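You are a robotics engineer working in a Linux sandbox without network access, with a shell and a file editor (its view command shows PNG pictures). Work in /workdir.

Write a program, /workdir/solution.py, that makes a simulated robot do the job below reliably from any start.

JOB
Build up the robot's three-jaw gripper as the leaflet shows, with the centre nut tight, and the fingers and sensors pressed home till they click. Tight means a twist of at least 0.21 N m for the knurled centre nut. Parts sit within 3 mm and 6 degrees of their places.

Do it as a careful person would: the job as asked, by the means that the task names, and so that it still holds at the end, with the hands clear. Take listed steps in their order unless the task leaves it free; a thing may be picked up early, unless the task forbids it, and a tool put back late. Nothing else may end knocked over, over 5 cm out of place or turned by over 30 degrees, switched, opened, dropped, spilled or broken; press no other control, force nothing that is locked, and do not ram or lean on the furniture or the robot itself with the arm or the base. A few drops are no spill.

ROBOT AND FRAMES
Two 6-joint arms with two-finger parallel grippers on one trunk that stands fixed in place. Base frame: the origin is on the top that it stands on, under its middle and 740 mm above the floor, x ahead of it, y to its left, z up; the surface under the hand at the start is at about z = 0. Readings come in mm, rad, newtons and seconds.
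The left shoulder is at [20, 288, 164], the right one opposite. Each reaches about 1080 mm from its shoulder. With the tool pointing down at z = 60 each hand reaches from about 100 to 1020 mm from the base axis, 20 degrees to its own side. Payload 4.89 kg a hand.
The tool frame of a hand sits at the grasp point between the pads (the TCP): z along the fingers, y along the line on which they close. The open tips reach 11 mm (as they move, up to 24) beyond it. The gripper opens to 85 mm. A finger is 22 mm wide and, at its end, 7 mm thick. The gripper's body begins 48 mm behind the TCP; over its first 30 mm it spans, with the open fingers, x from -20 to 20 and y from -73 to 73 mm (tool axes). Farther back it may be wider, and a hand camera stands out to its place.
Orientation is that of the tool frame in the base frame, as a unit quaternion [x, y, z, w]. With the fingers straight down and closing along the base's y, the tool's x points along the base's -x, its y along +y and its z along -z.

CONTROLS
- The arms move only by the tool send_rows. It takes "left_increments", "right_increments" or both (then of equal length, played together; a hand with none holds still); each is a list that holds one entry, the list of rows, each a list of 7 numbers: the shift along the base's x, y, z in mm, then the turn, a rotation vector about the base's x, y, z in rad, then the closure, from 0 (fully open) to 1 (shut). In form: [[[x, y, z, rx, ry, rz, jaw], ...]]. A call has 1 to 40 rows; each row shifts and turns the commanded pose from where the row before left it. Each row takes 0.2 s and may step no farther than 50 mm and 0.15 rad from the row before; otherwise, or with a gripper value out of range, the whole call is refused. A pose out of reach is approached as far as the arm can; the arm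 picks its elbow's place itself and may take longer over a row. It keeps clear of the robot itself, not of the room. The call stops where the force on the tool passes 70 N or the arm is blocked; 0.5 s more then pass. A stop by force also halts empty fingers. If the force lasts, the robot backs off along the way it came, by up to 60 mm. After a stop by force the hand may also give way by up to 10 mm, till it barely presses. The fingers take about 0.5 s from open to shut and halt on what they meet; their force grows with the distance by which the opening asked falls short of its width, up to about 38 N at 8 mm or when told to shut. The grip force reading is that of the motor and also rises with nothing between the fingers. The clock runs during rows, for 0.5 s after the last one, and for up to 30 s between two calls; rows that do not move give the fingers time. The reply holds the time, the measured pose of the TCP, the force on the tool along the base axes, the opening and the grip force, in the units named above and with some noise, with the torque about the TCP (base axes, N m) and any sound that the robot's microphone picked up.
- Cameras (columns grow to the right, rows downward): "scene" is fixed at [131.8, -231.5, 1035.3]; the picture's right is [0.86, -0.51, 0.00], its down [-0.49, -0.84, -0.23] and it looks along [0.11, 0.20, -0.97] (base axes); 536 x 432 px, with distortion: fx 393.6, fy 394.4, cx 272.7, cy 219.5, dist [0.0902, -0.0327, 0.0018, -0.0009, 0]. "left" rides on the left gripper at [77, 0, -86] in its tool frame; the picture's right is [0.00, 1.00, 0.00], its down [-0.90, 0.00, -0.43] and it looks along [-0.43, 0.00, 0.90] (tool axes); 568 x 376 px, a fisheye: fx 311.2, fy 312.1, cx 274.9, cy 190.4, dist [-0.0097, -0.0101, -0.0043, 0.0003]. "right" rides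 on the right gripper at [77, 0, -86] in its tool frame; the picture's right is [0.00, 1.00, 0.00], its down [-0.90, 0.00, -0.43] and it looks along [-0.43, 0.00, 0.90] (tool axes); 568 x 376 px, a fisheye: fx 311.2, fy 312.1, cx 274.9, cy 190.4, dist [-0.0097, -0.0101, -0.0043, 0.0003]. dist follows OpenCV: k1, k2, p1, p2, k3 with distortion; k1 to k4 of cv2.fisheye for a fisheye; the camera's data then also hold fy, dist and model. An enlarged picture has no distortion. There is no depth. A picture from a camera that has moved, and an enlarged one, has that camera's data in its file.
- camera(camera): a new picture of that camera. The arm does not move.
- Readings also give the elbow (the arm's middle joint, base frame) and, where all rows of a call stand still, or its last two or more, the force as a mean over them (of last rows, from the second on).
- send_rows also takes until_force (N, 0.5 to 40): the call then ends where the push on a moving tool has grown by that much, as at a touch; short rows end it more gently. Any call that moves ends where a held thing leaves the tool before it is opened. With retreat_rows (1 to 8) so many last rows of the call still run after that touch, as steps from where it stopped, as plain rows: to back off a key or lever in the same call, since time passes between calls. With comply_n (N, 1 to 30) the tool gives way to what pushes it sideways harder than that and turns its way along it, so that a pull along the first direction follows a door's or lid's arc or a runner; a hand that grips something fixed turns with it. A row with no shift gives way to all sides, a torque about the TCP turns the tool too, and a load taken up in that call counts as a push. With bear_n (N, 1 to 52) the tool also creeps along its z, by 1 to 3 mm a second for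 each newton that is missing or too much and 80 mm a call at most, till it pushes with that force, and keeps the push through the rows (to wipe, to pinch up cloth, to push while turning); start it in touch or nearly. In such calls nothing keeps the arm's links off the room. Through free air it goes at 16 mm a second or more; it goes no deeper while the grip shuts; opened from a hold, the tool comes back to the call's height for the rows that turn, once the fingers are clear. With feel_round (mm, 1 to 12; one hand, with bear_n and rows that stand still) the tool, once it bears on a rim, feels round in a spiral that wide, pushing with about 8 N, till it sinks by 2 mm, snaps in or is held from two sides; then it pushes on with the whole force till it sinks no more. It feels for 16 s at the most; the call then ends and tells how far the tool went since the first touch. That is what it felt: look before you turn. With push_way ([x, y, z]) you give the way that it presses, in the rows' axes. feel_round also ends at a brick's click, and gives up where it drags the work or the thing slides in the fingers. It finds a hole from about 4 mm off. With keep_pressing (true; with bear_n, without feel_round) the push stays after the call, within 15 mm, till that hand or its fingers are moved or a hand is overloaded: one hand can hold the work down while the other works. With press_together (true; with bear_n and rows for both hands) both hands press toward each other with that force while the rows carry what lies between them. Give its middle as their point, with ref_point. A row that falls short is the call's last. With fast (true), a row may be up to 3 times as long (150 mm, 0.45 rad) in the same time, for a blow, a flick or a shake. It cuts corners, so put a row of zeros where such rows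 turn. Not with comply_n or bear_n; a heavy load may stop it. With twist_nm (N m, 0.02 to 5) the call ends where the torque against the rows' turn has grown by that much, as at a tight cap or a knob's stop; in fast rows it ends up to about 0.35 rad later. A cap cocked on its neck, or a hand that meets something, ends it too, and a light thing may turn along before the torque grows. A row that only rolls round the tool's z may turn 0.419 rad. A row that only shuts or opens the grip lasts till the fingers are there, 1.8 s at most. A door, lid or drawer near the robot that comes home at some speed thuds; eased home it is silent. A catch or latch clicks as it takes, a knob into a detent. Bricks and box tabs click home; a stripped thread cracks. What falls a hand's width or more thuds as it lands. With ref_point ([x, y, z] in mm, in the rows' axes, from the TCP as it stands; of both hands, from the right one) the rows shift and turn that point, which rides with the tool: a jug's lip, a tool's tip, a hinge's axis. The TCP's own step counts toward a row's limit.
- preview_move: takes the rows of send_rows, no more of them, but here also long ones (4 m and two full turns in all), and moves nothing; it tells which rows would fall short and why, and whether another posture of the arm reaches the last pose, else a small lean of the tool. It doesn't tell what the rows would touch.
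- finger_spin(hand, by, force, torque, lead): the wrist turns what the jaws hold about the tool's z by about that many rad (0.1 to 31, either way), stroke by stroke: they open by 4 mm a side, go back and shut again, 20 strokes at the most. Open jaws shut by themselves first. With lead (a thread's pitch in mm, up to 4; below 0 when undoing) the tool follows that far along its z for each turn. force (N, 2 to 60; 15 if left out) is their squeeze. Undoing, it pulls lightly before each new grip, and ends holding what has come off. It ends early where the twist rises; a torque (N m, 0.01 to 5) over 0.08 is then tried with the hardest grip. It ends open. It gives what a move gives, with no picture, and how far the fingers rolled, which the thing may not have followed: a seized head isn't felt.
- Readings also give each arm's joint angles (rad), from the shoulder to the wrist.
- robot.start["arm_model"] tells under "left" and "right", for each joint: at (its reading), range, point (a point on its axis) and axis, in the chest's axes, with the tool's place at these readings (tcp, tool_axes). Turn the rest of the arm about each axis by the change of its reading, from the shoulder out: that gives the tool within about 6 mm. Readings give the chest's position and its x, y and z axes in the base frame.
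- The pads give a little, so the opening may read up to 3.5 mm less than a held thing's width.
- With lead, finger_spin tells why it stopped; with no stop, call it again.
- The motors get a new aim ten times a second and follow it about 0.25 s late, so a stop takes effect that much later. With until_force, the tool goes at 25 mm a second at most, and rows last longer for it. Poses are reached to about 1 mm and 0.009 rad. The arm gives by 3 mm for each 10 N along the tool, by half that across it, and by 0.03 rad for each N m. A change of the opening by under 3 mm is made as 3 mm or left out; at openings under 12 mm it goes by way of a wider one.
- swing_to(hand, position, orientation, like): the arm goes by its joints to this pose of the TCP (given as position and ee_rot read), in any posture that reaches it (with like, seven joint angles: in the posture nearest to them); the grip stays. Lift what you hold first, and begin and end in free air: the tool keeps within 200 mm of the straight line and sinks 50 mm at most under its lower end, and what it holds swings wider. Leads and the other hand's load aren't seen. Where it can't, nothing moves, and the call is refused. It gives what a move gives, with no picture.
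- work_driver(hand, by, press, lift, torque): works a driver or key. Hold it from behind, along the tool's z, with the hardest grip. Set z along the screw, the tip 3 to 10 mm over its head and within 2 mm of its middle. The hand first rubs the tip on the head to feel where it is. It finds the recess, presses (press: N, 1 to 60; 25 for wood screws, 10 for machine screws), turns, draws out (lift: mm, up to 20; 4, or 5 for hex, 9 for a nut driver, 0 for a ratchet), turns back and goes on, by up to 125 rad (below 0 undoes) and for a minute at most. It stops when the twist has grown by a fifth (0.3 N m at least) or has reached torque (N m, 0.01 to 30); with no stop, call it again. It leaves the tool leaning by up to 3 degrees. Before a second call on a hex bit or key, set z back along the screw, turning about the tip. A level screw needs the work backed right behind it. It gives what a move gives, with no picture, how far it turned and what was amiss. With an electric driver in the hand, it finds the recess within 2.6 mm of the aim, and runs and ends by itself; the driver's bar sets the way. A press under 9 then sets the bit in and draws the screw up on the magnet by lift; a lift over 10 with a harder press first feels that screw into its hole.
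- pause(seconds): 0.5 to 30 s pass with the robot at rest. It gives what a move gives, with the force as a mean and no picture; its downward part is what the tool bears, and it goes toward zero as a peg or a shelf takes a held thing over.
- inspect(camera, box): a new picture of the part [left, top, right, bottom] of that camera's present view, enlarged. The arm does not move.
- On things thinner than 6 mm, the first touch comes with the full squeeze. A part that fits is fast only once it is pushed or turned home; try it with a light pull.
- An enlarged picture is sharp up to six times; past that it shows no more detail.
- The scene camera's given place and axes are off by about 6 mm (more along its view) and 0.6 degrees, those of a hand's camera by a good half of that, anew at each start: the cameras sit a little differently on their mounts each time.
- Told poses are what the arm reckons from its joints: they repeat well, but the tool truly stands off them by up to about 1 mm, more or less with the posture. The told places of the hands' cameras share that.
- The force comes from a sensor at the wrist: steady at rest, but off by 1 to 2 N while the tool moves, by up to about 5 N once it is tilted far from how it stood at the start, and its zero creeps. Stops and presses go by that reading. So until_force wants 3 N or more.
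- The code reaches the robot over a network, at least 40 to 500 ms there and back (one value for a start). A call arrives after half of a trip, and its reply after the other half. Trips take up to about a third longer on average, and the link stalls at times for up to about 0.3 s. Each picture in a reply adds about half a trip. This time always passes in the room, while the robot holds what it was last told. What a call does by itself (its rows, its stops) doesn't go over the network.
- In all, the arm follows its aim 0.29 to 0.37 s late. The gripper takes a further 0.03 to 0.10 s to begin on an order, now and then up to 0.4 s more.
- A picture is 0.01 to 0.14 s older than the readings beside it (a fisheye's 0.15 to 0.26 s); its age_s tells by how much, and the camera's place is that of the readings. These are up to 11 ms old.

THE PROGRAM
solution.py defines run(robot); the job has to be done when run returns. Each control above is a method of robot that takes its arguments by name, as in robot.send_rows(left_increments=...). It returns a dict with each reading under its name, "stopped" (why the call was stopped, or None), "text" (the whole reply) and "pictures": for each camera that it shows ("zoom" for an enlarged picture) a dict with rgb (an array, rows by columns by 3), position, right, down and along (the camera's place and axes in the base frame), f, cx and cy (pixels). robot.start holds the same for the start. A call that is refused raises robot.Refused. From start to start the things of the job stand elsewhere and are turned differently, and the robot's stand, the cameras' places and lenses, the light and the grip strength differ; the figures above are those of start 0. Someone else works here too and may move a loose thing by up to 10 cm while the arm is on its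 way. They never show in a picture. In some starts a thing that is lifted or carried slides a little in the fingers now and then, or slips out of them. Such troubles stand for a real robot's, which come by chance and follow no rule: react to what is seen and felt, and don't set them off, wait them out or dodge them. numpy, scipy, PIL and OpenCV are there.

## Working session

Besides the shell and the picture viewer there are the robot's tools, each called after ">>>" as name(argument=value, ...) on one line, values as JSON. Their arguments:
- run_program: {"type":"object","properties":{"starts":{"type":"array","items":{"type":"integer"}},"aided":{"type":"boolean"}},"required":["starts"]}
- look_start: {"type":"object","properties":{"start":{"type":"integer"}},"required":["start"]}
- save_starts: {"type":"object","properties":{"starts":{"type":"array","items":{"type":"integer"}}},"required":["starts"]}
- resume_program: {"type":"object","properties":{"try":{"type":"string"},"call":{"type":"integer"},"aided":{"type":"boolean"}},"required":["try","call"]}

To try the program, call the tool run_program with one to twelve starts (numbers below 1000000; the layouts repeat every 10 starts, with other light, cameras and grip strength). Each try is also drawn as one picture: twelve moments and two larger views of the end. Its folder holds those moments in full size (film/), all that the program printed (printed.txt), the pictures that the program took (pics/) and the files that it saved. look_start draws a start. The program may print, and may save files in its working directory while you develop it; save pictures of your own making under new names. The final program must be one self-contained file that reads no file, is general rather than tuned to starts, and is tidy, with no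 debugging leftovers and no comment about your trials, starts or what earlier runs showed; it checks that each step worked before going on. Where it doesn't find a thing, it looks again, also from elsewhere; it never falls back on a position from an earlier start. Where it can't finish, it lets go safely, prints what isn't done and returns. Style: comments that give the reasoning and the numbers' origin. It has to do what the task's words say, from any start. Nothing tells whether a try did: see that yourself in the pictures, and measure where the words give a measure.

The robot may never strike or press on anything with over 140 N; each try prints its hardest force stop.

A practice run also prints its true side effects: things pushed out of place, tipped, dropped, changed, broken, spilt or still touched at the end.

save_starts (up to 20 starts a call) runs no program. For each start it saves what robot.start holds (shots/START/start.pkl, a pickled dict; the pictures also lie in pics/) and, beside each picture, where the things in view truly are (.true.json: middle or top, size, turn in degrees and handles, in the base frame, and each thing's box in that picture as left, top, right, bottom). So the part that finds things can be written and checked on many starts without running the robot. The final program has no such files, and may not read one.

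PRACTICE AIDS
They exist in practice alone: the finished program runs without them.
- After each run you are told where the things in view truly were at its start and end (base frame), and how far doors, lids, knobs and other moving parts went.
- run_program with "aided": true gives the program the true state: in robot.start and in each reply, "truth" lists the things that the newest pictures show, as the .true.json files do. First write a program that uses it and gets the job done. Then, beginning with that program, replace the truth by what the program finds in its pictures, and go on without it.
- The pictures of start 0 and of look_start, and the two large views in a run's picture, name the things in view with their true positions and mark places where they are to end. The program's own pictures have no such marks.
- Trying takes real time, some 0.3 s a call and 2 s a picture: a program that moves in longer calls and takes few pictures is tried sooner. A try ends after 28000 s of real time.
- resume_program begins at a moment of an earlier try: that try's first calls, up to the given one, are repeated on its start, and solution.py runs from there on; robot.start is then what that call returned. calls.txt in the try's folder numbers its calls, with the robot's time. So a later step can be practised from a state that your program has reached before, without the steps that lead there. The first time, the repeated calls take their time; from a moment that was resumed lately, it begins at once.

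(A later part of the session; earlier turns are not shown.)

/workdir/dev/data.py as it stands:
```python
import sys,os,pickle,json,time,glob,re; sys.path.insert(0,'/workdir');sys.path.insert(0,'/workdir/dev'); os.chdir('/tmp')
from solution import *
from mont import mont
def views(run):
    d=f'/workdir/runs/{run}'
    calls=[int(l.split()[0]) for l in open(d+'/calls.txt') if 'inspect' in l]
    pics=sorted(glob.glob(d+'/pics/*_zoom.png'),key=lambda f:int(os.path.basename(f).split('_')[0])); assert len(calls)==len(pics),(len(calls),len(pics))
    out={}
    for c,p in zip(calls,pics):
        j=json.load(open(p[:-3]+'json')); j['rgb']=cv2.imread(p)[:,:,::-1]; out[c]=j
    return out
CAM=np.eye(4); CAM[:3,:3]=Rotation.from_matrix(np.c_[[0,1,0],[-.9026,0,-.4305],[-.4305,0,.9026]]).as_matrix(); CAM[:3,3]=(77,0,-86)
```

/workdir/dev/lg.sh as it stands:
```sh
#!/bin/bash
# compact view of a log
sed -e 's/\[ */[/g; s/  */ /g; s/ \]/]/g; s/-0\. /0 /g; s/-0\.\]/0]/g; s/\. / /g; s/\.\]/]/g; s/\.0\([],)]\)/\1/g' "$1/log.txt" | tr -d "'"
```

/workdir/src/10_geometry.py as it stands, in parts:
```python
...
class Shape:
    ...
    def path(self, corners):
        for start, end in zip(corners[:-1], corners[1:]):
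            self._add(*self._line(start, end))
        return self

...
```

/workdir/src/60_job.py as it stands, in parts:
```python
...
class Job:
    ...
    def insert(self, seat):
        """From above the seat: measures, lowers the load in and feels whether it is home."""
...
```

```bash
cd /workdir && cat src/60_job.py
```

```text
# ---------------------------------------------------------------- ways to hold a part

SLANT = rad(35)     # at this lean the camera still stays 25 mm above the TCP
SPARE = 11.0        # the fingers open this much wider than the part to go round it


def holds(part):
    """Ways to take a part as it rests: (tool pose in the part's frame, width, the way up it is to end)."""
    kind, up, axis = part.kind, part.pose[2, :3], np.array([0, 0, 1.0])
    if up[2] > 0.7:
        for side, width in enumerate(kind.widths):
            for spin in around(kind.folds or 12) + np.pi + side * np.pi / 2:
                for lean in rad([0, -16, 16]):
                    # A leaning fingertip, 22 mm wide, hangs lower by one corner.
                    tips = tool((0, 0, kind.tips + 11 * abs(np.sin(lean))), spin, lean)
                    yield tips @ frame((kind.aside, 0, -tip_reach(width))), width, axis
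        return
    # A fallen part is taken at a slant, so that a quarter turn about the line on which the
    # fingers close brings it from its head onto its side, or from its side onto its foot.
    if up[2] < -0.7:
        turns = [(-axis, polar(1, a)) for a in around(12)]
    else:
        a = np.arctan2(up[1], up[0])
        turns = [(polar(1, a - wrapped(a, np.pi / 2) if kind.folds else a), axis)]
    for old, new in turns:
        across = np.cross(old, new)
        width = kind.extent(across) + kind.extent(-across)
        for slant, facing in ((SLANT, 1), (np.pi / 2 - SLANT, -1)):
            back = new * np.cos(slant) + old * np.sin(slant)
            for air in (2.5, 5):
                tips = (old * (air + 11 * np.cos(slant) - kind.extent(-old))
                        + new * (kind.waist + 11 * (np.sin(slant) - np.sin(SLANT)) - kind.extent(-new)))
                hold = frame(tips + back * tip_reach(width))
                hold[:3, :3] = np.c_[np.cross(back, facing * across), facing * across, -back]
                yield hold, width, new


# ---------------------------------------------------------------- the job

class Job:
    def __init__(self, robot):
        self.link = Link(robot)
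        self.arms = [Arm(self.link, "left"), Arm(self.link, "right")]
        self.bench = Bench([arm.foot for arm in self.arms])
        self.arm = None         # the arm at work; the other one is parked
        self.load = None        # the part in its hand, with its pose in the tool frame

    # ---- getting about

    @staticmethod
    def gate(arm):
        """A pose in free air between an arm's park and the bench."""
        return tool((380, arm.sign * 240, 550))

    def park(self, arm):
        """Folded high over the trunk, an arm leaves the other one the whole bench and overlooks it."""
        route = [at_height(arm.pose, 240)] if arm.pose[2, 3] < 230 else []
        arm.move(*route, self.gate(arm), tool((40, arm.sign * 145, 700), lean=rad(-5)), pace=45)

    def use(self, arm):
        """Brings that arm to the bench and parks the other; with None, parks both."""
        if arm is self.arm:
            return
        if self.arm:
            self.park(self.arm)
        self.arm = arm
        if arm:
            if arm.body is not None:
                self.bench.body = arm.body
            above = tool((*self.bench.body[:2, 3], 300))
            arm.move(self.gate(arm), tool(above[:3, 3], arm.heading(above)), pace=45)

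    def over(self, pose):
        """The pose at travelling height. A held sensor reaches 60 mm below the TCP; it has to
        clear the assembly (121 mm high) or, away from that, the other parts (59 mm)."""
        return at_height(pose, np.interp(norm(pose[:2, 3] - self.bench.body[:2, 3]), (150, 260), (205, 150)))

    def route(self, goal):
        """A way up, across and down to the goal that the arm can go, or None."""
        start, end = self.over(self.arm.pose), self.over(goal)
        way, hub = (end - start)[:2, 3], self.bench.body[:2, 3]
        nearest = start[:2, 3] + way * np.clip((hub - start[:2, 3]) @ way / (way @ way + 1e-6), 0, 1)
        for stop in (nearest, hub):
            # The hand does its turning at the stop, where it is highest and farthest from the robot.
            turning = [self.over(frame((*(stop - pose[:2, 3]), 0)) @ pose) for pose in (start, end)]
            route = [start, *turning, end, goal]
            if self.arm.reaches(*route):
                return route
        return None

    def choose(self, options):
        """Of (cost, tool pose, ...) options, the cheapest that the arm can get to, and the way there."""
        def cost(option):
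            roll = self.arm.roll(option[1])
            return (option[0] + 2 * self.bench.crowding(option[1]) + 0.05 * abs(roll)
                    + 0.1 * abs(roll - self.arm.roll(self.arm.pose)))

        for option in sorted(options, key=cost)[:20]:
            route = self.route(option[1])
            if route:
                return route, option
        return None, None

    # ---- finding things

    def overviews(self):
        """A picture of each half of the bench from the parked hands."""
        self.use(None)
        return [arm.look([(x, arm.sign * y, 0) for x in (0, 560) for y in (-80, 500)], 0) for arm in self.arms]

    def calibrate(self, arm):
        """Looks at the body from four sides, and fits its pose and the camera's true seat together."""
        self.use(arm)
        middle = apply(self.bench.body, (0, 0, -8))
        views, poses = [], []
        for roll, lean, distance in ((-125, 0, 200), (-40, -22, 210), (45, 22, 240), (125, 0, 200)):
            turn = tool((0, 0, 0), arm.heading(tool(middle)) + rad(roll), rad(lean))
            camera = turn @ arm.camera
            arm.move(frame(middle - camera[:3, 2] * distance - camera[:3, 3]) @ turn)
            view = arm.look(middle, 75)
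            guesses = poses[:1] or [self.bench.body @ upright(yaw=a) for a in around(120)]
            pose, share = locate(view, BODY, guesses, 25, (3, 3, 3, 0.01, 0.01, 0.05))
            log('  cal', ps(pose), round(share, 2))  #DEV
            if share > 0.6:
                views.append(view)
                poses.append(pose)
        if len(views) < 3:
            raise Setback("the gripper's body was not recognised")
        rough = upright((*np.mean([pose[:2, 3] for pose in poses], axis=0), BODY_TOP), yaw_of(poses[0]))

        def posed(x, i):
            # The camera's seat, the body's pose, and a little for each posture's own error.
            camera = views[i].pose
            return (camera @ inv(frame(x[:3], x[3:6])) @ inv(camera)
                    @ frame(x[10 + 3 * i:13 + 3 * i]) @ rough @ upright(x[6:9], x[9]))

        x, share = fit(views, BODY, posed, [4] * 3 + [0.008] * 3 + [5, 5, 0.4, 0.05] + [0.25] * 3 * len(views),
                       start=poses)
        if share < 0.6:
            raise Setback("the pictures of the body do not agree")
        arm.mount = arm.mount @ frame(x[:3], x[3:6])
        arm.body = self.bench.body = rough @ upright(x[6:9], x[9])
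        log(arm.side, 'mount', ps(arm.mount), 'body', ps(arm.body), share, x[10:])  #DEV

    def examine(self, spot):
        """Looks closely at what is around a spot. Returns None if the arm can't get there."""
        height = self.over(tool(spot))[2, 3]
        poses = [tool((*spot[:2], 0), yaw, lean) @ frame((0, 0, -height / np.cos(lean)))
                 for yaw in around(12) for lean in rad([0, -16])]
        route, _ = self.choose([(tilt_of(pose @ DOWN), pose) for pose in poses])
        if not route:
            return None
        self.arm.aim_opening(60)
        self.arm.move(*route)
        return self.bench.sight(self.arm.look(spot, 95), spot, 65, close=True)

    def fetch(self, kind):
        """Takes a part of this kind from the bench. Returns the way up that it is to be put down."""
        for renew in (None, self.overviews, self.overviews):
            if renew:
                self.bench.survey(renew())
            likely = [part for part in self.bench.loose
                      if part.kind is kind or (not part.sure and part.kind.areas == kind.areas)]
            likely.sort(key=lambda part: (part.kind is not kind, self.bench.off_plate(part.heart) < 0,
                                          self.bench.off_plate(part.heart)))
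            for spot in [part.heart for part in likely if renew or part.kind is kind]:
                # An arm is cramped within about 330 mm of its own foot.
                for arm in sorted(self.arms, key=lambda arm: (norm(spot[:2] - arm.foot) < 330, arm is not self.arm,
                                                              -norm(spot[:2] - arm.foot))):
                    self.use(arm)
                    seen = self.examine(spot)
                    if seen is None:
                        continue
                    found = [part for part in seen if part.kind is kind and part.sure]
                    if not found:
                        break
                    up = self.take(min(found, key=lambda part: norm(part.heart - spot)))
                    if up is not None:
                        return up
        raise Setback(f"no {kind.name} was found within reach")

    # ---- taking and leaving parts

    def take(self, part):
        """Picks a part up. Returns the way up that it is to end, or None if the arm can't get at it."""
        arm, kind, options = self.arm, part.kind, []
        for hold, width, up in holds(part):
            room = self.bench.clearance(part.pose @ hold, width + SPARE, but=part)
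            if room > 0.5:
                awkward = 3 * tilt_of(hold @ DOWN) + 3 * (width != kind.widths[0]) - min(room, 10) / 5
                options.append((awkward, part.pose @ hold, hold, width, up))
        route, option = self.choose(options)
        if not route:
            return None
        _, goal, hold, width, up = option
        arm.aim_opening(width + SPARE)
        arm.move(*route[:-1], raised(goal, 50))
        # It may have been moved meanwhile, so it is measured once more just before it is gripped.
        view = arm.look(apply(part.pose, kind.skin), 10)
        others = self.bench.things(but=part) + [arm.hand()]
        part.pose, share = locate(view, kind.shape, [part.pose], 5, resting(part.pose), others)
        log(kind.name, arm.side, 'table', ps(part.pose), round(share, 2), 'hold', ps(hold @ DOWN))  #DEV
        overlay('table', view, (kind.shape, part.pose, others))  #DEV
        if share < SURE - 0.1:
            raise Setback(f"the {kind.name} is no longer where it was")
        goal = part.pose @ hold
        arm.move(raised(goal, 32), pace=15)
        arm.line_up(goal)
        arm.lower(arm.pose[2, 3] - goal[2, 3], 5, 8)
        if arm.pose[2, 3] > goal[2, 3] + 3:
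            raise Setback(f"the fingers met something above the {kind.name}")
        held = inv(arm.pose) @ part.pose
        arm.open_to(0)
        log('  gripped', arm.opening, arm.reading('gripper_force'), arm.reading('contact_force'), ps(inv(goal) @ arm.pose))  #DEV
        if abs(arm.opening - width + 1) > 3.5:
            arm.open_to(max(width, arm.opening) + SPARE)
            raise Setback(f"the {kind.name} was not caught properly")
        self.bench.loose.remove(part)
        self.load = Part(kind, held)
        arm.move(raised(arm.pose, 25), pace=8)
        return up

    def feel_load(self):
        if self.arm.opening < 2:
            raise Setback(f"the {self.load.kind.name} has slipped out")

    def see_load(self, view):
        """Measures how the part sits in the fingers, where it may have slid down or swung."""
        self.feel_load()
        arm, kind, hand = self.arm, self.load.kind, [self.arm.hand()]
        pads = arm.pose @ frame((0, 0, tip_reach(arm.opening) - 5))
        known = arm.pose @ self.load.pose
        # Distance along the line of sight is seen least well, so a slide is believed only if it fits better.
        pose, share = locate(view, kind.shape, [known], 2.5, (1.5, 1.5, 0.4, 0.01, 0.03, 0.02), hand, pads, pads[:3, 2])
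        guesses = [raised(pads @ frame(turn=(0, swing, 0)) @ inv(pads) @ known, -slide)
                   for swing in rad(np.arange(-24, 25, 6)) for slide in np.arange(-6, 16, 3)]
        slid, slid_share = locate(view, kind.shape, guesses, 7, (2, 1.5, 2, 0.01, 0.1, 0.05), hand, pads, pads[:3, 2])
        log('  in hand', ps(inv(known) @ pose), round(share, 2), '| slid', ps(inv(known) @ slid), round(slid_share, 2), arm.opening)  #DEV
        if slid_share > share + 0.06:
            pose, share = slid, slid_share
        overlay('hand', view, (kind.shape, pose, hand))  #DEV
        if share > SURE - 0.1:
            self.load.pose = inv(arm.pose) @ pose

    def let_go(self):
        """Opens just wide enough and draws the hand straight up. Returns where the part was left."""
        arm, part = self.arm, Part(self.load.kind, self.arm.pose @ self.load.pose)
        arm.open_to(arm.opening + 7)
        self.load = None
        arm.move(raised(arm.pose, 50), pace=12)
        return part

    def set_down(self, up):
        """Puts the load on a free spot of the bench, with that side of it up."""
        arm, kind = self.arm, self.load.kind
        now = arm.pose @ self.load.pose
        level = frame(turn=Rotation.align_vectors([[0, 0, 1]], [now[:3, :3] @ up])[0].as_rotvec()) @ frame(turn=rotvec(now))
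        spots = sorted(((x, y, kind.extent(-up)) for x in range(150, 401, 50) for y in range(-250, 251, 50)),
                       key=lambda spot: norm(spot - now[:3, 3]))
        free = (spot for spot in spots if norm(spot[:2] - arm.foot) > 330
                and self.bench.gap(np.array([spot])) > kind.radius + 35)
        poses = [upright(spot, yaw) @ level @ inv(self.load.pose) for spot in islice(free, 6) for yaw in around(12)]
        route, _ = self.choose([(0, pose) for pose in poses
                                if self.bench.clearance(raised(pose, 3), arm.opening + SPARE) > 5])
        if not route:
            raise Setback(f"there is no room to put the {kind.name} down")
        goal = route[-1] @ self.load.pose
        arm.move(*route[:-1], raised(route[-1], 30))
        self.see_load(arm.look(apply(arm.pose @ self.load.pose, kind.skin), 12))
        arm.move(raised(goal, 12) @ inv(self.load.pose), pace=12)
        arm.lower(15, 1.2, 4)
        self.bench.loose.append(self.let_go())

    # ---- fitting parts

    def seat_options(self, seat):
        """Tool poses that bring the load to its seat with room for the hand."""
        kind, options = self.load.kind, []
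        place = self.bench.body @ seat
        if not kind.folds:
            # A round part's own turn is of no account: start with the camera outboard of the seat.
            place = place @ upright(yaw=np.pi - yaw_of(inv(self.load.pose) @ DOWN))
        for spin in around(kind.folds or 24):
            pose = place @ upright(yaw=spin) @ inv(self.load.pose)
            room = self.bench.clearance(raised(pose, 3), self.arm.opening + 7)
            # From outboard nothing on the body stands between the camera and a seat off the middle.
            inboard = 1 + np.cos(yaw_of(pose @ DOWN) - yaw_of(self.bench.body @ seat))
            if room > 0:
                options.append((inboard * (norm(seat[:2, 3]) > 1) - min(room, 2), pose))
        return options

    def see_seat(self, view, seat):
        """Where the seat is, measured in the same picture as the load."""
        arm, bench = self.arm, self.bench
        near = [arm.hand(), (self.load.kind.shape, arm.pose @ self.load.pose)]
        body, share = refine(view, BODY, bench.body, (0.4, 0.4, 0.2, 0.001, 0.001, 0.002), bench.things()[1:] + near)
        log('  body', ps(inv(bench.body) @ body), round(share, 2))  #DEV
        items = [(BODY, body, bench.things()[1:] + near)]  #DEV
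        place = (body if share > SURE else bench.body) @ seat
        if self.load.kind is FINGER:
            # A jaw has over 1 mm of play along its slot, so the finger is aimed at the pin itself.
            at = min((at for kind, at in bench.fitted if kind is JAW), key=lambda at: norm((at - seat)[:2, 3]))
            jaw, share = locate(view, JAW.shape, [bench.body @ at], 2.5, (1, 1, 0.2, 0.002, 0.002, 0.02),
                                bench.things(but=at) + near)
            log('  jaw', ps(inv(bench.body @ at) @ jaw), round(share, 2))  #DEV
            items.append((JAW.shape, jaw, bench.things(but=at) + near))  #DEV
            if share > SURE - 0.1:
                place[:2, 3] = jaw[:2, 3]
        overlay('seat', view, *items)  #DEV
        return place

    def height(self, place):
        """How far the load's underside is above its place."""
        self.feel_load()
        return (self.arm.pose @ self.load.pose)[2, 3] - place[2, 3]

    def insert(self, seat):
        """From above the seat: measures, lowers the load in and feels whether it is home."""
        arm, kind = self.arm, self.load.kind
        view = arm.look(np.vstack([apply(arm.pose @ self.load.pose, kind.skin),
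                                   apply(self.bench.body @ seat, [(0, 0, kind.enter)])]), 14)
        self.see_load(view)
        place = self.see_seat(view, seat)
        goal = place @ inv(self.load.pose)
        arm.move(raised(goal, kind.enter + 12), pace=10)
        if not arm.lower(9, 3, 5):
            arm.line_up(raised(goal, kind.enter + 3))
            log('  lined', ps(inv(place) @ arm.pose @ self.load.pose))  #DEV
            arm.lower(kind.enter + 7, 2, 5)
        log('  touch', ps(inv(place) @ arm.pose @ self.load.pose), arm.reading('contact_force'), 'call', DBG['calls'])  #DEV
        if kind is NUT:
            return self.tighten(place)
        self.link.heard = ""
        # Push fits take up to 24 N; the other parts drop in by themselves once they are over their place.
        force = 30 if kind.clicks else 10
        if kind.clicks and self.height(place) < kind.enter - 3:
            arm.press(force)
        elif kind.clicks or self.height(place) > 2.5:
            arm.press(force, feel_round=2.5)
        log('  end', ps(inv(place) @ arm.pose @ self.load.pose), arm.reading('contact_force'), self.link.heard)  #DEV
        return self.height(place) < 2.5

    def tighten(self, place):
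        arm = self.arm
        for _ in range(6):
            reply = self.link.call("finger_spin", hand=arm.side, by=31, force=20, torque=0.3, lead=1.25)
            log('  spin', ps(inv(place) @ arm.pose @ self.load.pose), arm.reading('contact_force'), arm.reading('moment'), arm.opening)  #DEV
            truth(self.link, 'knurled')  #DEV
            if "twist" in reply["text"] or reply["stopped"]:
                break
        return True

    def check(self, kind, seat):
        """Looks whether the part sits in its place, well within the job's 3 mm and 6 degrees."""
        place = self.bench.body @ seat
        view = self.arm.look(apply(place, kind.skin), 14)
        # The body is modelled solid, so it would hide all that sits down in its slots.
        others = self.bench.things()[int(kind in (RING, JAW)):] + [self.arm.hand()]
        pose, share = locate(view, kind.shape, [raised(place, z) for z in range(0, 13, 3)], 2,
                             (0.7, 0.7, 1.5, 0.02, 0.02, 0.03), others)
        log('  seated', ps(inv(place) @ pose), round(share, 2))  #DEV
        overlay('seated', view, (kind.shape, pose, others))  #DEV
        truth(self.link, kind.name)  #DEV
        self.bench.fitted.append((kind, seat))

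    def fit_part(self, kind, seat):
        up = self.fetch(kind)
        arm = self.arm
        route, _ = self.choose(self.seat_options(seat) if up[2] > 0.5 else [])
        if not route:
            self.set_down(up)
            raise Setback(f"the {kind.name} had to be put down for a better hold")
        seat = inv(self.bench.body) @ route[-1] @ self.load.pose
        for route in (route[:-1], [], []):
            arm.move(*route, raised(self.bench.body @ seat, kind.enter + 22) @ inv(self.load.pose))
            if self.insert(seat):
                break
        else:
            raise Setback(f"the {kind.name} does not go in")
        self.let_go()
        self.check(kind, seat)

    def recover(self):
        """Gets the hand empty and up in free air."""
        if self.load and self.arm.opening < 2:
            self.load = None
        if self.load:
            self.set_down(np.array([0, 0, 1.0]))
        if self.arm:
            self.arm.move(self.over(self.arm.pose))

    def prepare(self):
        for arm in self.arms:
            self.park(arm)
        views = self.overviews()
        self.bench.find_fixtures(views)
        for arm in self.arms:
            self.calibrate(arm)
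        self.bench.survey([View(view.picture, arm.mount) for view, arm in zip(views, self.arms)])

    def attempt(self, step, *arguments):
        for _ in range(5):
            try:
                step(*arguments)
                return True
            except Setback as setback:
                print(f"Setback: {setback}")
                log('SETBACK', setback); truth(self.link, arguments[0].name if arguments else '', True)  #DEV
                self.recover()
        return False


def run(robot):
    job = Job(robot)
    job.attempt(job.prepare)
    for kind, seat in STEPS:
        snapshot(job)  #DEV
        if not job.attempt(job.fit_part, kind, seat):
            break
    job.use(None)
    print(len(job.bench.fitted), "fitted")
```

View /workdir/start0/pics/000_scene.png

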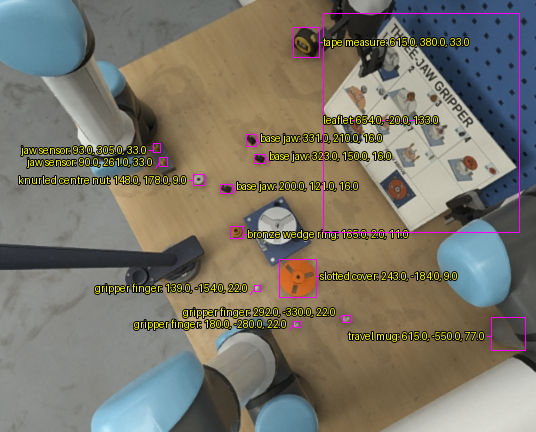

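```bash
cd /workdir && ls runs | tail -30; ls runs/011_start10 | head -80 | tr '\n' ' '; echo; dev/lg.sh runs/011_start10 | cut -c1-260 | head -150
```

```text
002_start0
003_start0
004_start0
005_start0
006_start2
007_start0
008_start10
009_start1
009_start10
009_start2
009_start3
010_start10
010_start11
010_start12
010_start13
010_start14
010_start15
010_start16
010_start17
010_start18
010_start19
011_start10
011_start11
011_start12
012_start10
013_start10
calls.txt film film.png log.txt o0023_sight.jpg o0026_sight.jpg o0029_table.jpg o0037_hand.jpg o0037_seat.jpg o0045_seated.jpg o0048_sight.jpg o0051_table.jpg o0058_hand.jpg o0058_seat.jpg o0064_seated.jpg o0067_sight.jpg o0070_table.jpg o0078_hand.jpg o0078_seat.jpg o0085_seated.jpg o0088_sight.jpg o0091_table.jpg o0098_hand.jpg o0098_seat.jpg o0105_seated.jpg o0110_sight.jpg o0113_table.jpg o0120_hand.jpg o0120_seat.jpg o0126_seated.jpg o0131_sight.jpg o0134_table.jpg o0143_hand.jpg o0143_seat.jpg o0158_seated.jpg o0163_sight.jpg o0166_table.jpg o0174_hand.jpg o0174_seat.jpg o0183_seated.jpg o0186_sight.jpg o0189_table.jpg o0198_hand.jpg o0198_seat.jpg o0208_seated.jpg o0211_sight.jpg o0214_table.jpg o0221_hand.jpg o0221_seat.jpg o0232_seated.jpg o0237_sight.jpg o0240_table.jpg o0250_hand.jpg o0250_seat.jpg o0260_seated.jpg o0264_sight.jpg o0267_table.jpg o0277_hand.jpg o0277_seat.jpg o0286_seated.jpg pics printed.txt snap00.pkl snap01.pkl snap02.pkl snap03.pkl snap04.pkl snap05.pkl snap06.pkl snap07.pkl snap08.pkl snap09.pkl snap10.pkl solution.py 
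 cal [259.7 -51.8 68.9] r[-0.3 -0.1 0.1] 0.9
 cal [262.5 -48.7 68.5] r[-0.2 -0.1 0.1] 0.79
 cal [260.4 -45.7 69.2] r[0.3 0.2 0] 0.93
 cal [256.9 -48 68.9] r[0 0.5 0] 0.86
left mount [-1.9 -0.9 1] r[-0.1 -0.3 0] body [259.6 -48.8 67.9] r[0 0 0] 0.8901049 [-0.04 -0.09 -0.09 -0.1 0.06 -0.14 0.12 0.02 0.15 0.02 0.01 0.02]
 cal [262.1 -46.4 64.3] r[0 -0.1 -0.2] 0.89
 cal [259.7 -46.8 63.7] r[0.2 -0.2 -0.2] 0.94
 cal [258 -52.3 65.4] r[0 0.2 -0.3] 0.93
 cal [262 -51.3 64.4] r[-0.2 -0.2 -0.2] 0.93
right mount [-1.6 3.5 -2.4] r[0 -0.2 -0.1] body [260.3 -48.9 68] r[0 0 -0.2] 0.9159714 [0 -0.01 -0.03 0.03 0 0.01 -0.07 -0.04 -0.01 0.03 0.05 0.05]
 sight [(sensor block, [91, 286, 12], 0, False), (jaw sensor, [91, 306, 35], 0, False), (jaw sensor, [88, 261, 35], 0, False), (wedge ring, [163, 6, 11], 0, False), (base jaw, [325, 211, 17], 0, False), (base jaw, [318, 152, 17], 0, False), (base jaw, [196, 12
 sight [(slotted cover, [240, -184, 10], 0, False), (wedge ring, [165, 2, 11], 0, False), (gripper finger, [291, -329, 23], 0, False), (gripper finger, [253, -125, 23], 0, False), (gripper finger, [178, -278, 23], 0, False), (gripper finger, [139, -153, 23], 0
=== step 0 call 23 t=61 real=96
 id wedge ring 0 [164.9 2.9 -0.1] r[0 0 0] 0.84
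 sight [(wedge ring, [165, 3, 11], 0, True)]
wedge ring right table [165.1 2.4 -0.7] r[0 0 0] 0.93 hold [0 0 36.6] r[0 0 180]
 gripped 19.7 29.8 [-0.4 0.1 0.2] [0 0.3 -0.7] r[0.3 0.2 0]
 in hand [-0.7 0.5 -0.2] r[0.1 0 0] 0.78 | slid [-0.7 0.5 -0.2] r[0.1 0 0] 0.78 19.7
 body [-0.4 -0.3 0.1] r[0 0 0] 0.9
 lined [0.1 -0.1 41.4] r[-0.3 0 0.1]
 touch [-0.1 0 6.2] r[-0.3 0 0.1] [-1.1 0.3 -1] call 41
 #42 t=98 send_rows: the right tool went since the first touch: [-0.9, -0.6, -0.1] | stopped in row 2 (right hand): it sank and bears again, or is held from two sides; the commanded pose is now the measured one
 pressed [259.7 -50.7 92.2] r[-177.7 23.7 -0.9] [0.4 1.4 0.9]
 end [-0.5 -0.3 -1.2] r[0.5 -0.2 0.1] [0.4 1.4 0.9] 
 seated [-0.7 -0.5 -1] r[0 0 0] 0.78
 truth [([260, -50, 67], [56, 79], -93, 0)]
=== step 1 call 45 t=102 real=179
 id base jaw 0 [200.1 121.6 0] r[0 0 126] 0.73
 id base jaw 1 [196.9 132.2 13.4] r[93.6 -53.2 89.2] 0.55
 id base jaw 2 [184.8 112.1 7.6] r[-81.5 40.9 -42] 0.48
 id centre nut 0 [149.2 179.1 0] r[0 0 0] 1.0
 id gripper finger 0 [161.3 174 0] r[0 0 0] 0.36
 sight [(base jaw, [200, 122, 17], 0, True), (centre nut, [149, 179, 10], 0, True)]
base jaw right table [200.2 122.1 -0.1] r[0 0 126.2] 0.68 hold [0 0 37.2] r[0 0 0]
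 gripped 10.0 29.6 [-0.1 0.2 0.6] [0.3 -0.1 0.5] r[0 0 0.1]
 in hand [-0.8 -0.9 -0.3] r[-0.2 -0.9 -0.4] 0.68 | slid [-0.1 -1 -1.9] r[-0.3 0 -0.7] 0.69 10.0
 body [-0.1 0 0] r[0 0 0] 0.47
 lined [0.2 -0.3 15.4] r[0 0.2 0]
 touch [-0.1 0 0] r[0 0.1 0] [0 0.2 0.9] call 61
 end [-0.1 0 0] r[0 0.1 0] [0 0.2 0.9] 
 seated [-1.7 -0.4 2.5] r[-0.3 -0.1 -0.5] 0.72
 truth [([291, -50, 72], [56, 87], 0, 0), ([323, 150, 16], [0, 31], -58, 0), ([331, 210, 16], [0, 31], -78, 0)]
=== step 2 call 64 t=134 real=235
 id base jaw 0 [322.8 150.6 0] r[0 0 121] 0.79
 id base jaw 1 [328.9 140.1 13.2] r[-49.5 -81.1 -48.6] 0.47
 id base jaw 2 [330.1 154.7 7] r[-49.2 -87.6 93.8] 0.57
 id base jaw 0 [330.9 210.8 0] r[0 0 102.5] 0.8
 id base jaw 1 [334 198.4 12.7] r[-58.4 -74.1 -59] 0.6
 id base jaw 2 [323.4 209.2 7.8] r[-74.7 59.8 -59.3] 0.44
 sight [(base jaw, [323, 151, 17], 0, True), (base jaw, [331, 211, 17], 0, True)]
base jaw right table [323 151 0.4] r[0 0 121.3] 0.74 hold [0 0 37.2] r[0 0 0]
 gripped 10.0 29.7 [-0.3 0.3 0.1] [-0.4 -0.5 -0.7] r[0.2 0.4 0]
 in hand [-1.1 0.4 -0.3] r[0.2 -1.3 -0.4] 0.52 | slid [-0.2 0.4 -2.3] r[0 0.1 -0.9] 0.7 10.0
 body [-0.2 0.3 0] r[0 0 0] 0.76
 lined [-0.3 -0.1 14.7] r[0.1 0 -0.3]
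 touch [0.3 0 8.3] r[0 -0.1 -0.3] [0.7 -1.2 -1.1] call 81
 #82 t=176 send_rows: the right tool went since the first touch: [-0.3, -0.1, -0.1] | stopped in row 2 (right hand): it sank and bears again, or is held from two sides; the commanded pose is now the measured one
 pressed [244.5 -23.2 94] r[89.8 155.5 2] [-0.7 -1 0.5]
 end [0.2 0.8 -2.5] r[1.1 0.2 -0.7] [-0.7 -1 0.5] 
 seated [-1.7 0.5 3.4] r[0.2 -1.7 -0.1] 0.72
 truth [([291, -50, 72], [56, 87], 0, 0), ([244, -22, 72], [56, 87], 120, 0), ([331, 210, 16], [0, 31], -78, 0)]
=== step 3 call 85 t=179 real=321
 id base jaw 0 [331.5 211.4 0] r[0 0 101.8] 0.77
 id base jaw 1 [323.6 221.1 12.9] r[79.8 -61.6 79.2] 0.49
 id base jaw 2 [327 210.7 8.2] r[-76.8 60.7 -61.1] 0.53
 sight [(base jaw, [331, 211, 17], 0, True)]
base jaw right table [331.1 211 0] r[0 0 101.3] 0.67 hold [0 0 37.2] r[0 0 180]
 gripped 10.0 29.4 [0 0.2 0.2] [0.6 0.3 0] r[-0.1 -0.1 -0.1]
 in hand [-0.7 -0.6 -0.1] r[0.3 1.1 0.4] 0.44 | slid [-3.4 -0.9 -6] r[0 -1 -0.2] 0.68 10.0
 body [-0.3 -0.1 0] r[0 0 0] 0.76
 lined [0.3 -0.1 14.7] r[0.1 0 0]
 touch [0.3 -0.2 9.1] r[0.1 0 0] [0 0.9 0.4] call 101
 #102 t=215 send_rows: the right tool went since the first touch: [0.8, 1.1, -12.4] | stopped in row 2 (right hand): it sank and bears again, or is held from two sides; the commanded pose is now the measured one
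 pressed [243.3 -78.7 96.4] r[-89.6 154.8 1.3] [-0.2 0 1.4]
 end [-1.5 -0.2 -3.1] r[0 0.3 0] [-0.2 0 1.4] 
 seated [1.6 -0.4 3] r[-0.7 1.6 -0.1] 0.6
 truth [([291, -50, 72], [56, 87], 0, 0), ([244, -22, 72], [56, 87], 120, 0), ([244, -77, 72], [56, 87], 60, 0)]
=== step 4 call 105 t=218 real=396
 id slotted cover 0 [242.9 -183 0.4] r[0 0 102.8] 0.85
 sight [(slotted cover, [243, -183, 11], 0, True)]
slotted cover left table [243 -183.1 -0.3] r[0.1 0 102.7] 0.87 hold [3 0 32.1] r[0 0 180]
 gripped 33.5 29.3 [-0.1 -0.3 1.7] [0 -0.5 0.1] r[-0.2 0.1 0]
 in hand [0 0.7 -0.8] r[0.1 -0.1 0.1] 0.83 | slid [-0.1 0.7 -0.9] r[0.1 0 0.1] 0.83 33.5
 body [-0.1 -0.2 -0.1] r[0 0 0] 0.82
 lined [0.1 0.1 30.6] r[0 -0.1 0.1]
 touch [-0.3 0 -0.5] r[0 -0.1 0.1] [0 0 0.8] call 123
 end [-0.3 0 -0.5] r[0 -0.1 0.1] [0 0 0.8] 
 seated [0 -0.1 -0.1] r[0 -0.2 0.1] 0.88
 truth [([260, -50, 77], [68, 86], -90, 0)]
=== step 5 call 126 t=260 real=477
 id centre nut 0 [148.9 179.4 -0.1] r[0 0 0] 0.92
 id gripper finger 0 [153.6 181.4 0] r[0 0 0] 0.36
 sight [(centre nut, [149, 179, 10], 0, True)]
centre nut right table [148.4 179.4 -0.5] r[0 0 0] 0.86 hold [0 0 29.2] r[0 0 120]
 gripped 28.1 29.6 [0.2 0.4 0.8] [-0.2 -0.4 0] r[-0.1 0.1 0]
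 in hand [0.5 0.6 0.1] r[0.3 -0.7 0] 0.97 | slid [0.4 0.7 -0.1] r[0.4 -0.5 0] 0.98 28.1
 body [0 0.1 0] r[0 0 0] 0.96
 lined [-0.2 -0.7 11.7] r[0.1 -0.1 -0.2]
 touch [0 -0.2 6.4] r[0.1 -0.1 -0.2] [-0.1 -0.1 0.2] call 149
 #150 t=367 finger_spin: fingers rolled: 19.199 | strokes: 7
 spin [0 -1.5 2.2] r[1.4 0.5 159.5] [-0.3 0 0.1] [-0.01 -0.05 0.04] 41.6
 truth [([260, -50, 99], [90, 108], -141, 0)]
 #152 t=430 finger_spin: fingers rolled: 15.708 | strokes: 6
 spin [-0.2 -1 -0.6] r[1.3 0.4 159.6] [-0.6 -0.3 0] [0.03 -0.12 0.02] 41.6
 truth [([260, -50, 96], [87, 105], 38, 0)]
 #154 t=455 finger_spin: fingers rolled: 2.356 | strokes: 3 | stopped: the twist at the wrist rose to the torque asked for
 spin [0.9 -1.8 -2.3] r[-0.9 -0.4 -151.4] [-0.3 0.6 -0.1] [-0.09 -0.06 0.02] 41.6
 truth [([260, -50, 95], [86, 104], -136, 0)]
 seated [0.5 -0.3 -0.7] r[-0.4 0.2 0] 0.82
 truth [([260, -50, 95], [86, 104], -136, 0)]
=== step 6 call 158 t=459 real=849
 id centre nut 0 [139.7 -159.9 0] r[0 0 0] 0.36
 id gripper finger 0 [138.8 -153.3 0] r[0 0 0] 0.75
 id centre nut 1 [137.3 -155.7 18] r[0 -180 0] 0.42
 id gripper finger 1 [167 -147.1 7.3] r[13 -88.7 13.2] 0.4
 id centre nut 2 [144.8 -165.8 13.9] r[-51.4 -80 -50.6] 0.42
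 sight [(gripper finger, [139, -153, 23], 0, True)]
gripper finger left table [139 -153.4 -0.2] r[0 0.1 0] 0.81 hold [0 0 30.2] r[0 0 -150]
 gripped 14.9 29.4 [0.1 0.1 0.5] [0 0.1 0.6] r[-0.3 0 -0.1]
 in hand [-0.3 0.4 -0.3] r[0.4 0.3 0] 0.68 | slid [-0.6 0.2 -0.9] r[0.7 -0.1 0.1] 0.72 14.9
 body [0.2 -0.1 -0.2] r[0 0 0] 0.7
 jaw [-1 -0.3 0] r[0 0 -0.3] 0.64
 lined [-0.2 0 13.7] r[0.2 -0.1 -0.4]
 touch [-0.1 -0.3 1.2] r[0.2 -0.1 -0.4] [-0.1 -0.1 0.7] call 177
 #178 t=503 send_rows: heard: snap
 pressed [292.1 -49.4 98.1] r[179.7 -0.9 0.5] [-0.9 5.8 28.5]
 eased [292.1 -49.1 98.3] r[179 -0.7 0.2] [1.5 -0.5 8.8]
 eased [291.7 -48.7 98.3] r[178.9 -0.7 0.2] [1.4 -1.3 3.4]
 end [0.3 0.1 -8.2] r[-0.2 -0.2 -0.4] [1.4 -1.3 3.4] heard: snap
 seated [0.5 0.2 0.8] r[-0.1 0.3 0] 0.85
 truth [([291, -50, 99], [77, 121], -147, 0), ([180, -280, 22], [0, 44], -78, 0), ([292, -330, 22], [0, 44], -73, 0)]
=== step 7 call 183 t=509 real=946
 id centre nut 0 [177.7 -272.5 0] r[0 0 0] 0.29
 id gripper finger 0 [178.9 -278.8 -0.1] r[0 0 0] 0.85
 sight [(gripper finger, [179, -279, 22], 0, True)]
gripper finger left table [179.1 -279.3 -0.5] r[0.1 0.1 0] 0.79 hold [0 0 30.2] r[0 0 180]
 gripped 14.9 29.8 [-0.2 -0.1 0.5] [-0.1 -0.6 0.6] r[-0.2 0.2 0.2]
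 in hand [1.6 1.1 -0.1] r[0.2 -0.3 0] 0.75 | slid [-4.8 1.1 -14.4] r[0.4 23.8 -1.1] 0.42 14.9
 body [-0.4 0 0] r[0 0 0] 0.65
 jaw [-0.6 0.2 0] r[0 0 0.1] 0.49
 lined [-0.4 -0.1 13.6] r[0.1 -0.3 0.3]
 touch [-0.2 0.1 0.9] r[0.1 -0.3 0.3] [-0.2 0 0.7] call 202
 #203 t=545 send_rows: heard: snap
 pressed [246 -24.1 98.1] r[89.7 156.1 0] [-4.6 1.3 30.2]
 eased [246 -23.9 98.2] r[89.5 155.9 -0.4] [-0.9 -3.9 7.6]
 eased [245.6 -23.7 98.2] r[89.6 156 -0.2] [1.6 -1.2 2.9]
 end [-1 0.4 -8.2] r[0.4 0.1 0.3] [1.6 -1.2 2.9] heard: snap
 seated [1.3 -0.2 1.2] r[0.1 0.3 0] 0.87
 truth [([291, -50, 99], [77, 121], -147, 0), ([244, -22, 99], [77, 121], 44, 0), ([292, -330, 22], [0, 44], -73, 0)]
=== step 8 call 208 t=551 real=1034
```

```bash
cd /workdir && cat dev/mont.py; python3 - <<'E'
import sys; sys.path.insert(0,'/workdir/dev')
from data import *
V=views('011_start10')
ims=[]
for c in (58,78,98,51,70,91):
    j=V[c]; print(c,j['f'],j['cx'],j['cy'],j['rgb'].shape,j.get('age_s'),j['position'])
    im=(np.clip((j['rgb']/255.)**0.5*1.15,0,1)*255).astype(np.uint8)[:,:,::-1]
    ims.append(cv2.resize(im,(600,600),interpolation=cv2.INTER_AREA))
cv2.imwrite('/tmp/m.png',np.vstack([np.hstack(ims[:3]),np.hstack(ims[3:])]))
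E
dev/lg.sh runs/011_start10 | cut -c1-260 | tail -52 | grep -v ' id '
```

```text
import sys,cv2,numpy as np
def mont(ims,cols,size=None):
    if size: ims=[cv2.resize(i,None,fx=size/max(i.shape[:2]),fy=size/max(i.shape[:2]),interpolation=cv2.INTER_AREA) for i in ims]
    H=max(i.shape[0] for i in ims);W=max(i.shape[1] for i in ims)
    rows=(len(ims)+cols-1)//cols
    a=np.zeros((rows*H,cols*W,3),np.uint8)
    for k,i in enumerate(ims): a[k//cols*H:k//cols*H+i.shape[0],k%cols*W:k%cols*W+i.shape[1]]=i
    return a
if __name__=='__main__':
    out,cols,size=sys.argv[1],int(sys.argv[2]),int(sys.argv[3])
    cv2.imwrite(out,mont([cv2.imread(f) for f in sys.argv[4:]],cols,size))
58 1247.6 274.6 126.6 (568, 568, 3) 0.233 [368.4, -48.1, 213.3]
78 1270.1 269.9 137.1 (568, 568, 3) 0.239 [206.5, 44.6, 214.3]
98 1257.5 276.8 127.6 (568, 568, 3) 0.238 [205.8, -140.1, 214.4]
51 1842.5 277.2 347.2 (568, 568, 3) 0.209 [245.6, 60.4, 173.6]
70 1842.5 264.9 347.2 (568, 568, 3) 0.214 [363.7, 85.4, 173.8]
91 1842.5 270.6 353.4 (568, 568, 3) 0.229 [315.3, 287.6, 174.1]
 sight [(gripper finger, [292, -329, 23], 0, True)]
gripper finger left table [292.3 -329.3 0] r[0 0 0] 0.92 hold [0 0 30.2] r[0 0 -60]
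 gripped 14.9 30.5 [-0.2 0 -0.1] [-0.1 -0.3 0.3] r[0 0.1 -0.1]
 in hand [1 -0.4 -0.4] r[0 0.4 0] 0.59 | slid [-1.6 0.8 -1.1] r[-20.9 -11.4 -2.2] 0.43 14.9
 body [-0.1 -0.1 0] r[0 0 0] 0.62
 jaw [1 0 0] r[0 0 0.1] 0.82
 lined [0.4 0.1 13.9] r[0.1 -0.2 0.2]
 touch [0 0.2 1.3] r[0.1 -0.2 0.2] [-0.3 -0.8 1] call 226
 #227 t=585 send_rows: heard: snap
 pressed [244.5 -77.5 98.1] r[69.1 -166.1 -0.2] [-3.6 3.2 28.8]
 eased [244.3 -77.4 98.2] r[-69.3 166.1 -0.2] [0.8 -0.1 11.7]
 eased [244 -77.1 98.3] r[-69.3 166.1 -0.2] [1.2 -0.9 4.4]
 end [0.3 -0.4 -8.8] r[-0.2 0.4 0.3] [1.2 -0.9 4.4] heard: snap
 seated [-0.6 0.9 0.8] r[-0.1 -0.3 0] 0.9
 truth [([291, -50, 99], [77, 121], -147, 0), ([244, -22, 99], [77, 121], 44, 0), ([244, -77, 99], [77, 121], 32, 0)]
=== step 9 call 232 t=591 real=1109
 sight [(sensor block, [92, 285, 12], 0, True), (jaw sensor, [94, 307, 35], 0, True), (jaw sensor, [91, 263, 35], 0, True)]
jaw sensor right table [90.6 262.3 5.9] r[0 0 0] 0.77 hold [1.8 -3 49.2] r[0 0 120]
 gripped 13.5 30.2 [-0.6 -0.3 -0.2] [-0.5 0.3 0.2] r[0.3 0.1 0]
 in hand [1.4 -1.8 -0.1] r[1.7 0.6 0] 0.55 | slid [1.3 -1.6 -2.2] r[0.3 -0.1 0] 0.62 13.5
 body [0 0.5 0] r[0 0 0] 0.81
 lined [-0.3 0.3 21.3] r[0.2 0 -0.1]
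 touch [-0.2 0.2 3.6] r[0.2 0 -0.1] [-0.3 0.1 0.9] call 254
 #255 t=645 send_rows: heard: snap
 pressed [290.5 2.6 81.7] r[-155.7 -89.4 -0.5] [-4.4 0.8 26.5]
 eased [290.4 2.6 81.7] r[-155.8 -89.5 -0.7] [-0.1 2 7.9]
 eased [290.4 2.5 81.7] r[-155.8 -89.5 -0.7] [1.1 3.1 2.6]
 end [0.7 -1 -5.7] r[-0.2 -0.1 -0.1] [1.1 3.1 2.6] heard: snap
 seated [0.6 -0.4 -0.4] r[-0.4 -0.2 0] 0.81
 truth [([93, 305, 33], [6, 59], -93, 0), ([289, 0, 63], [36, 89], 26, 0)]
=== step 10 call 260 t=651 real=1178
 sight [(sensor block, [92, 285, 12], 0, True), (jaw sensor, [93, 307, 35], 0, True)]
jaw sensor right table [93.3 306.5 5.9] r[0 0 0] 0.9 hold [5 -8.7 50.4] r[16.7 -9.7 119.1]
 gripped 13.5 29.7 [0.1 0.7 0.5] [-0.4 0.2 -0.6] r[-0.3 0.2 0.4]
 in hand [0.5 0.3 0] r[0 0.1 -0.1] 0.64 | slid [0.5 0.3 0] r[0 0.1 -0.2] 0.64 13.5
 body [0.5 -0.1 0.1] r[0 0 0] 0.67
 lined [-0.1 0.1 21.2] r[0 0.1 0.5]
 touch [0 0.1 1] r[0 0.1 0.5] [0 0.4 1.2] call 280
 #281 t=693 send_rows: heard: snap
 pressed [293.7 -107.8 85.6] r[-148.3 84.9 21.6] [-7 -3.6 29.5]
 eased [293.5 -107.8 85.6] r[-148.1 85 21] [-2.2 -0.8 7]
 eased [293.4 -107.7 85.6] r[-148.2 85 20.7] [3 1.1 0.1]
 end [0 0.4 -1.7] r[0.3 -0.2 0.4] [3 1.1 0.1] heard: snap
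 seated [0.2 -0.3 -0.1] r[-0.3 -0.1 0] 0.84
 truth [([289, -100, 63], [36, 89], -93, 0), ([289, 0, 63], [36, 89], 26, 0)]
```

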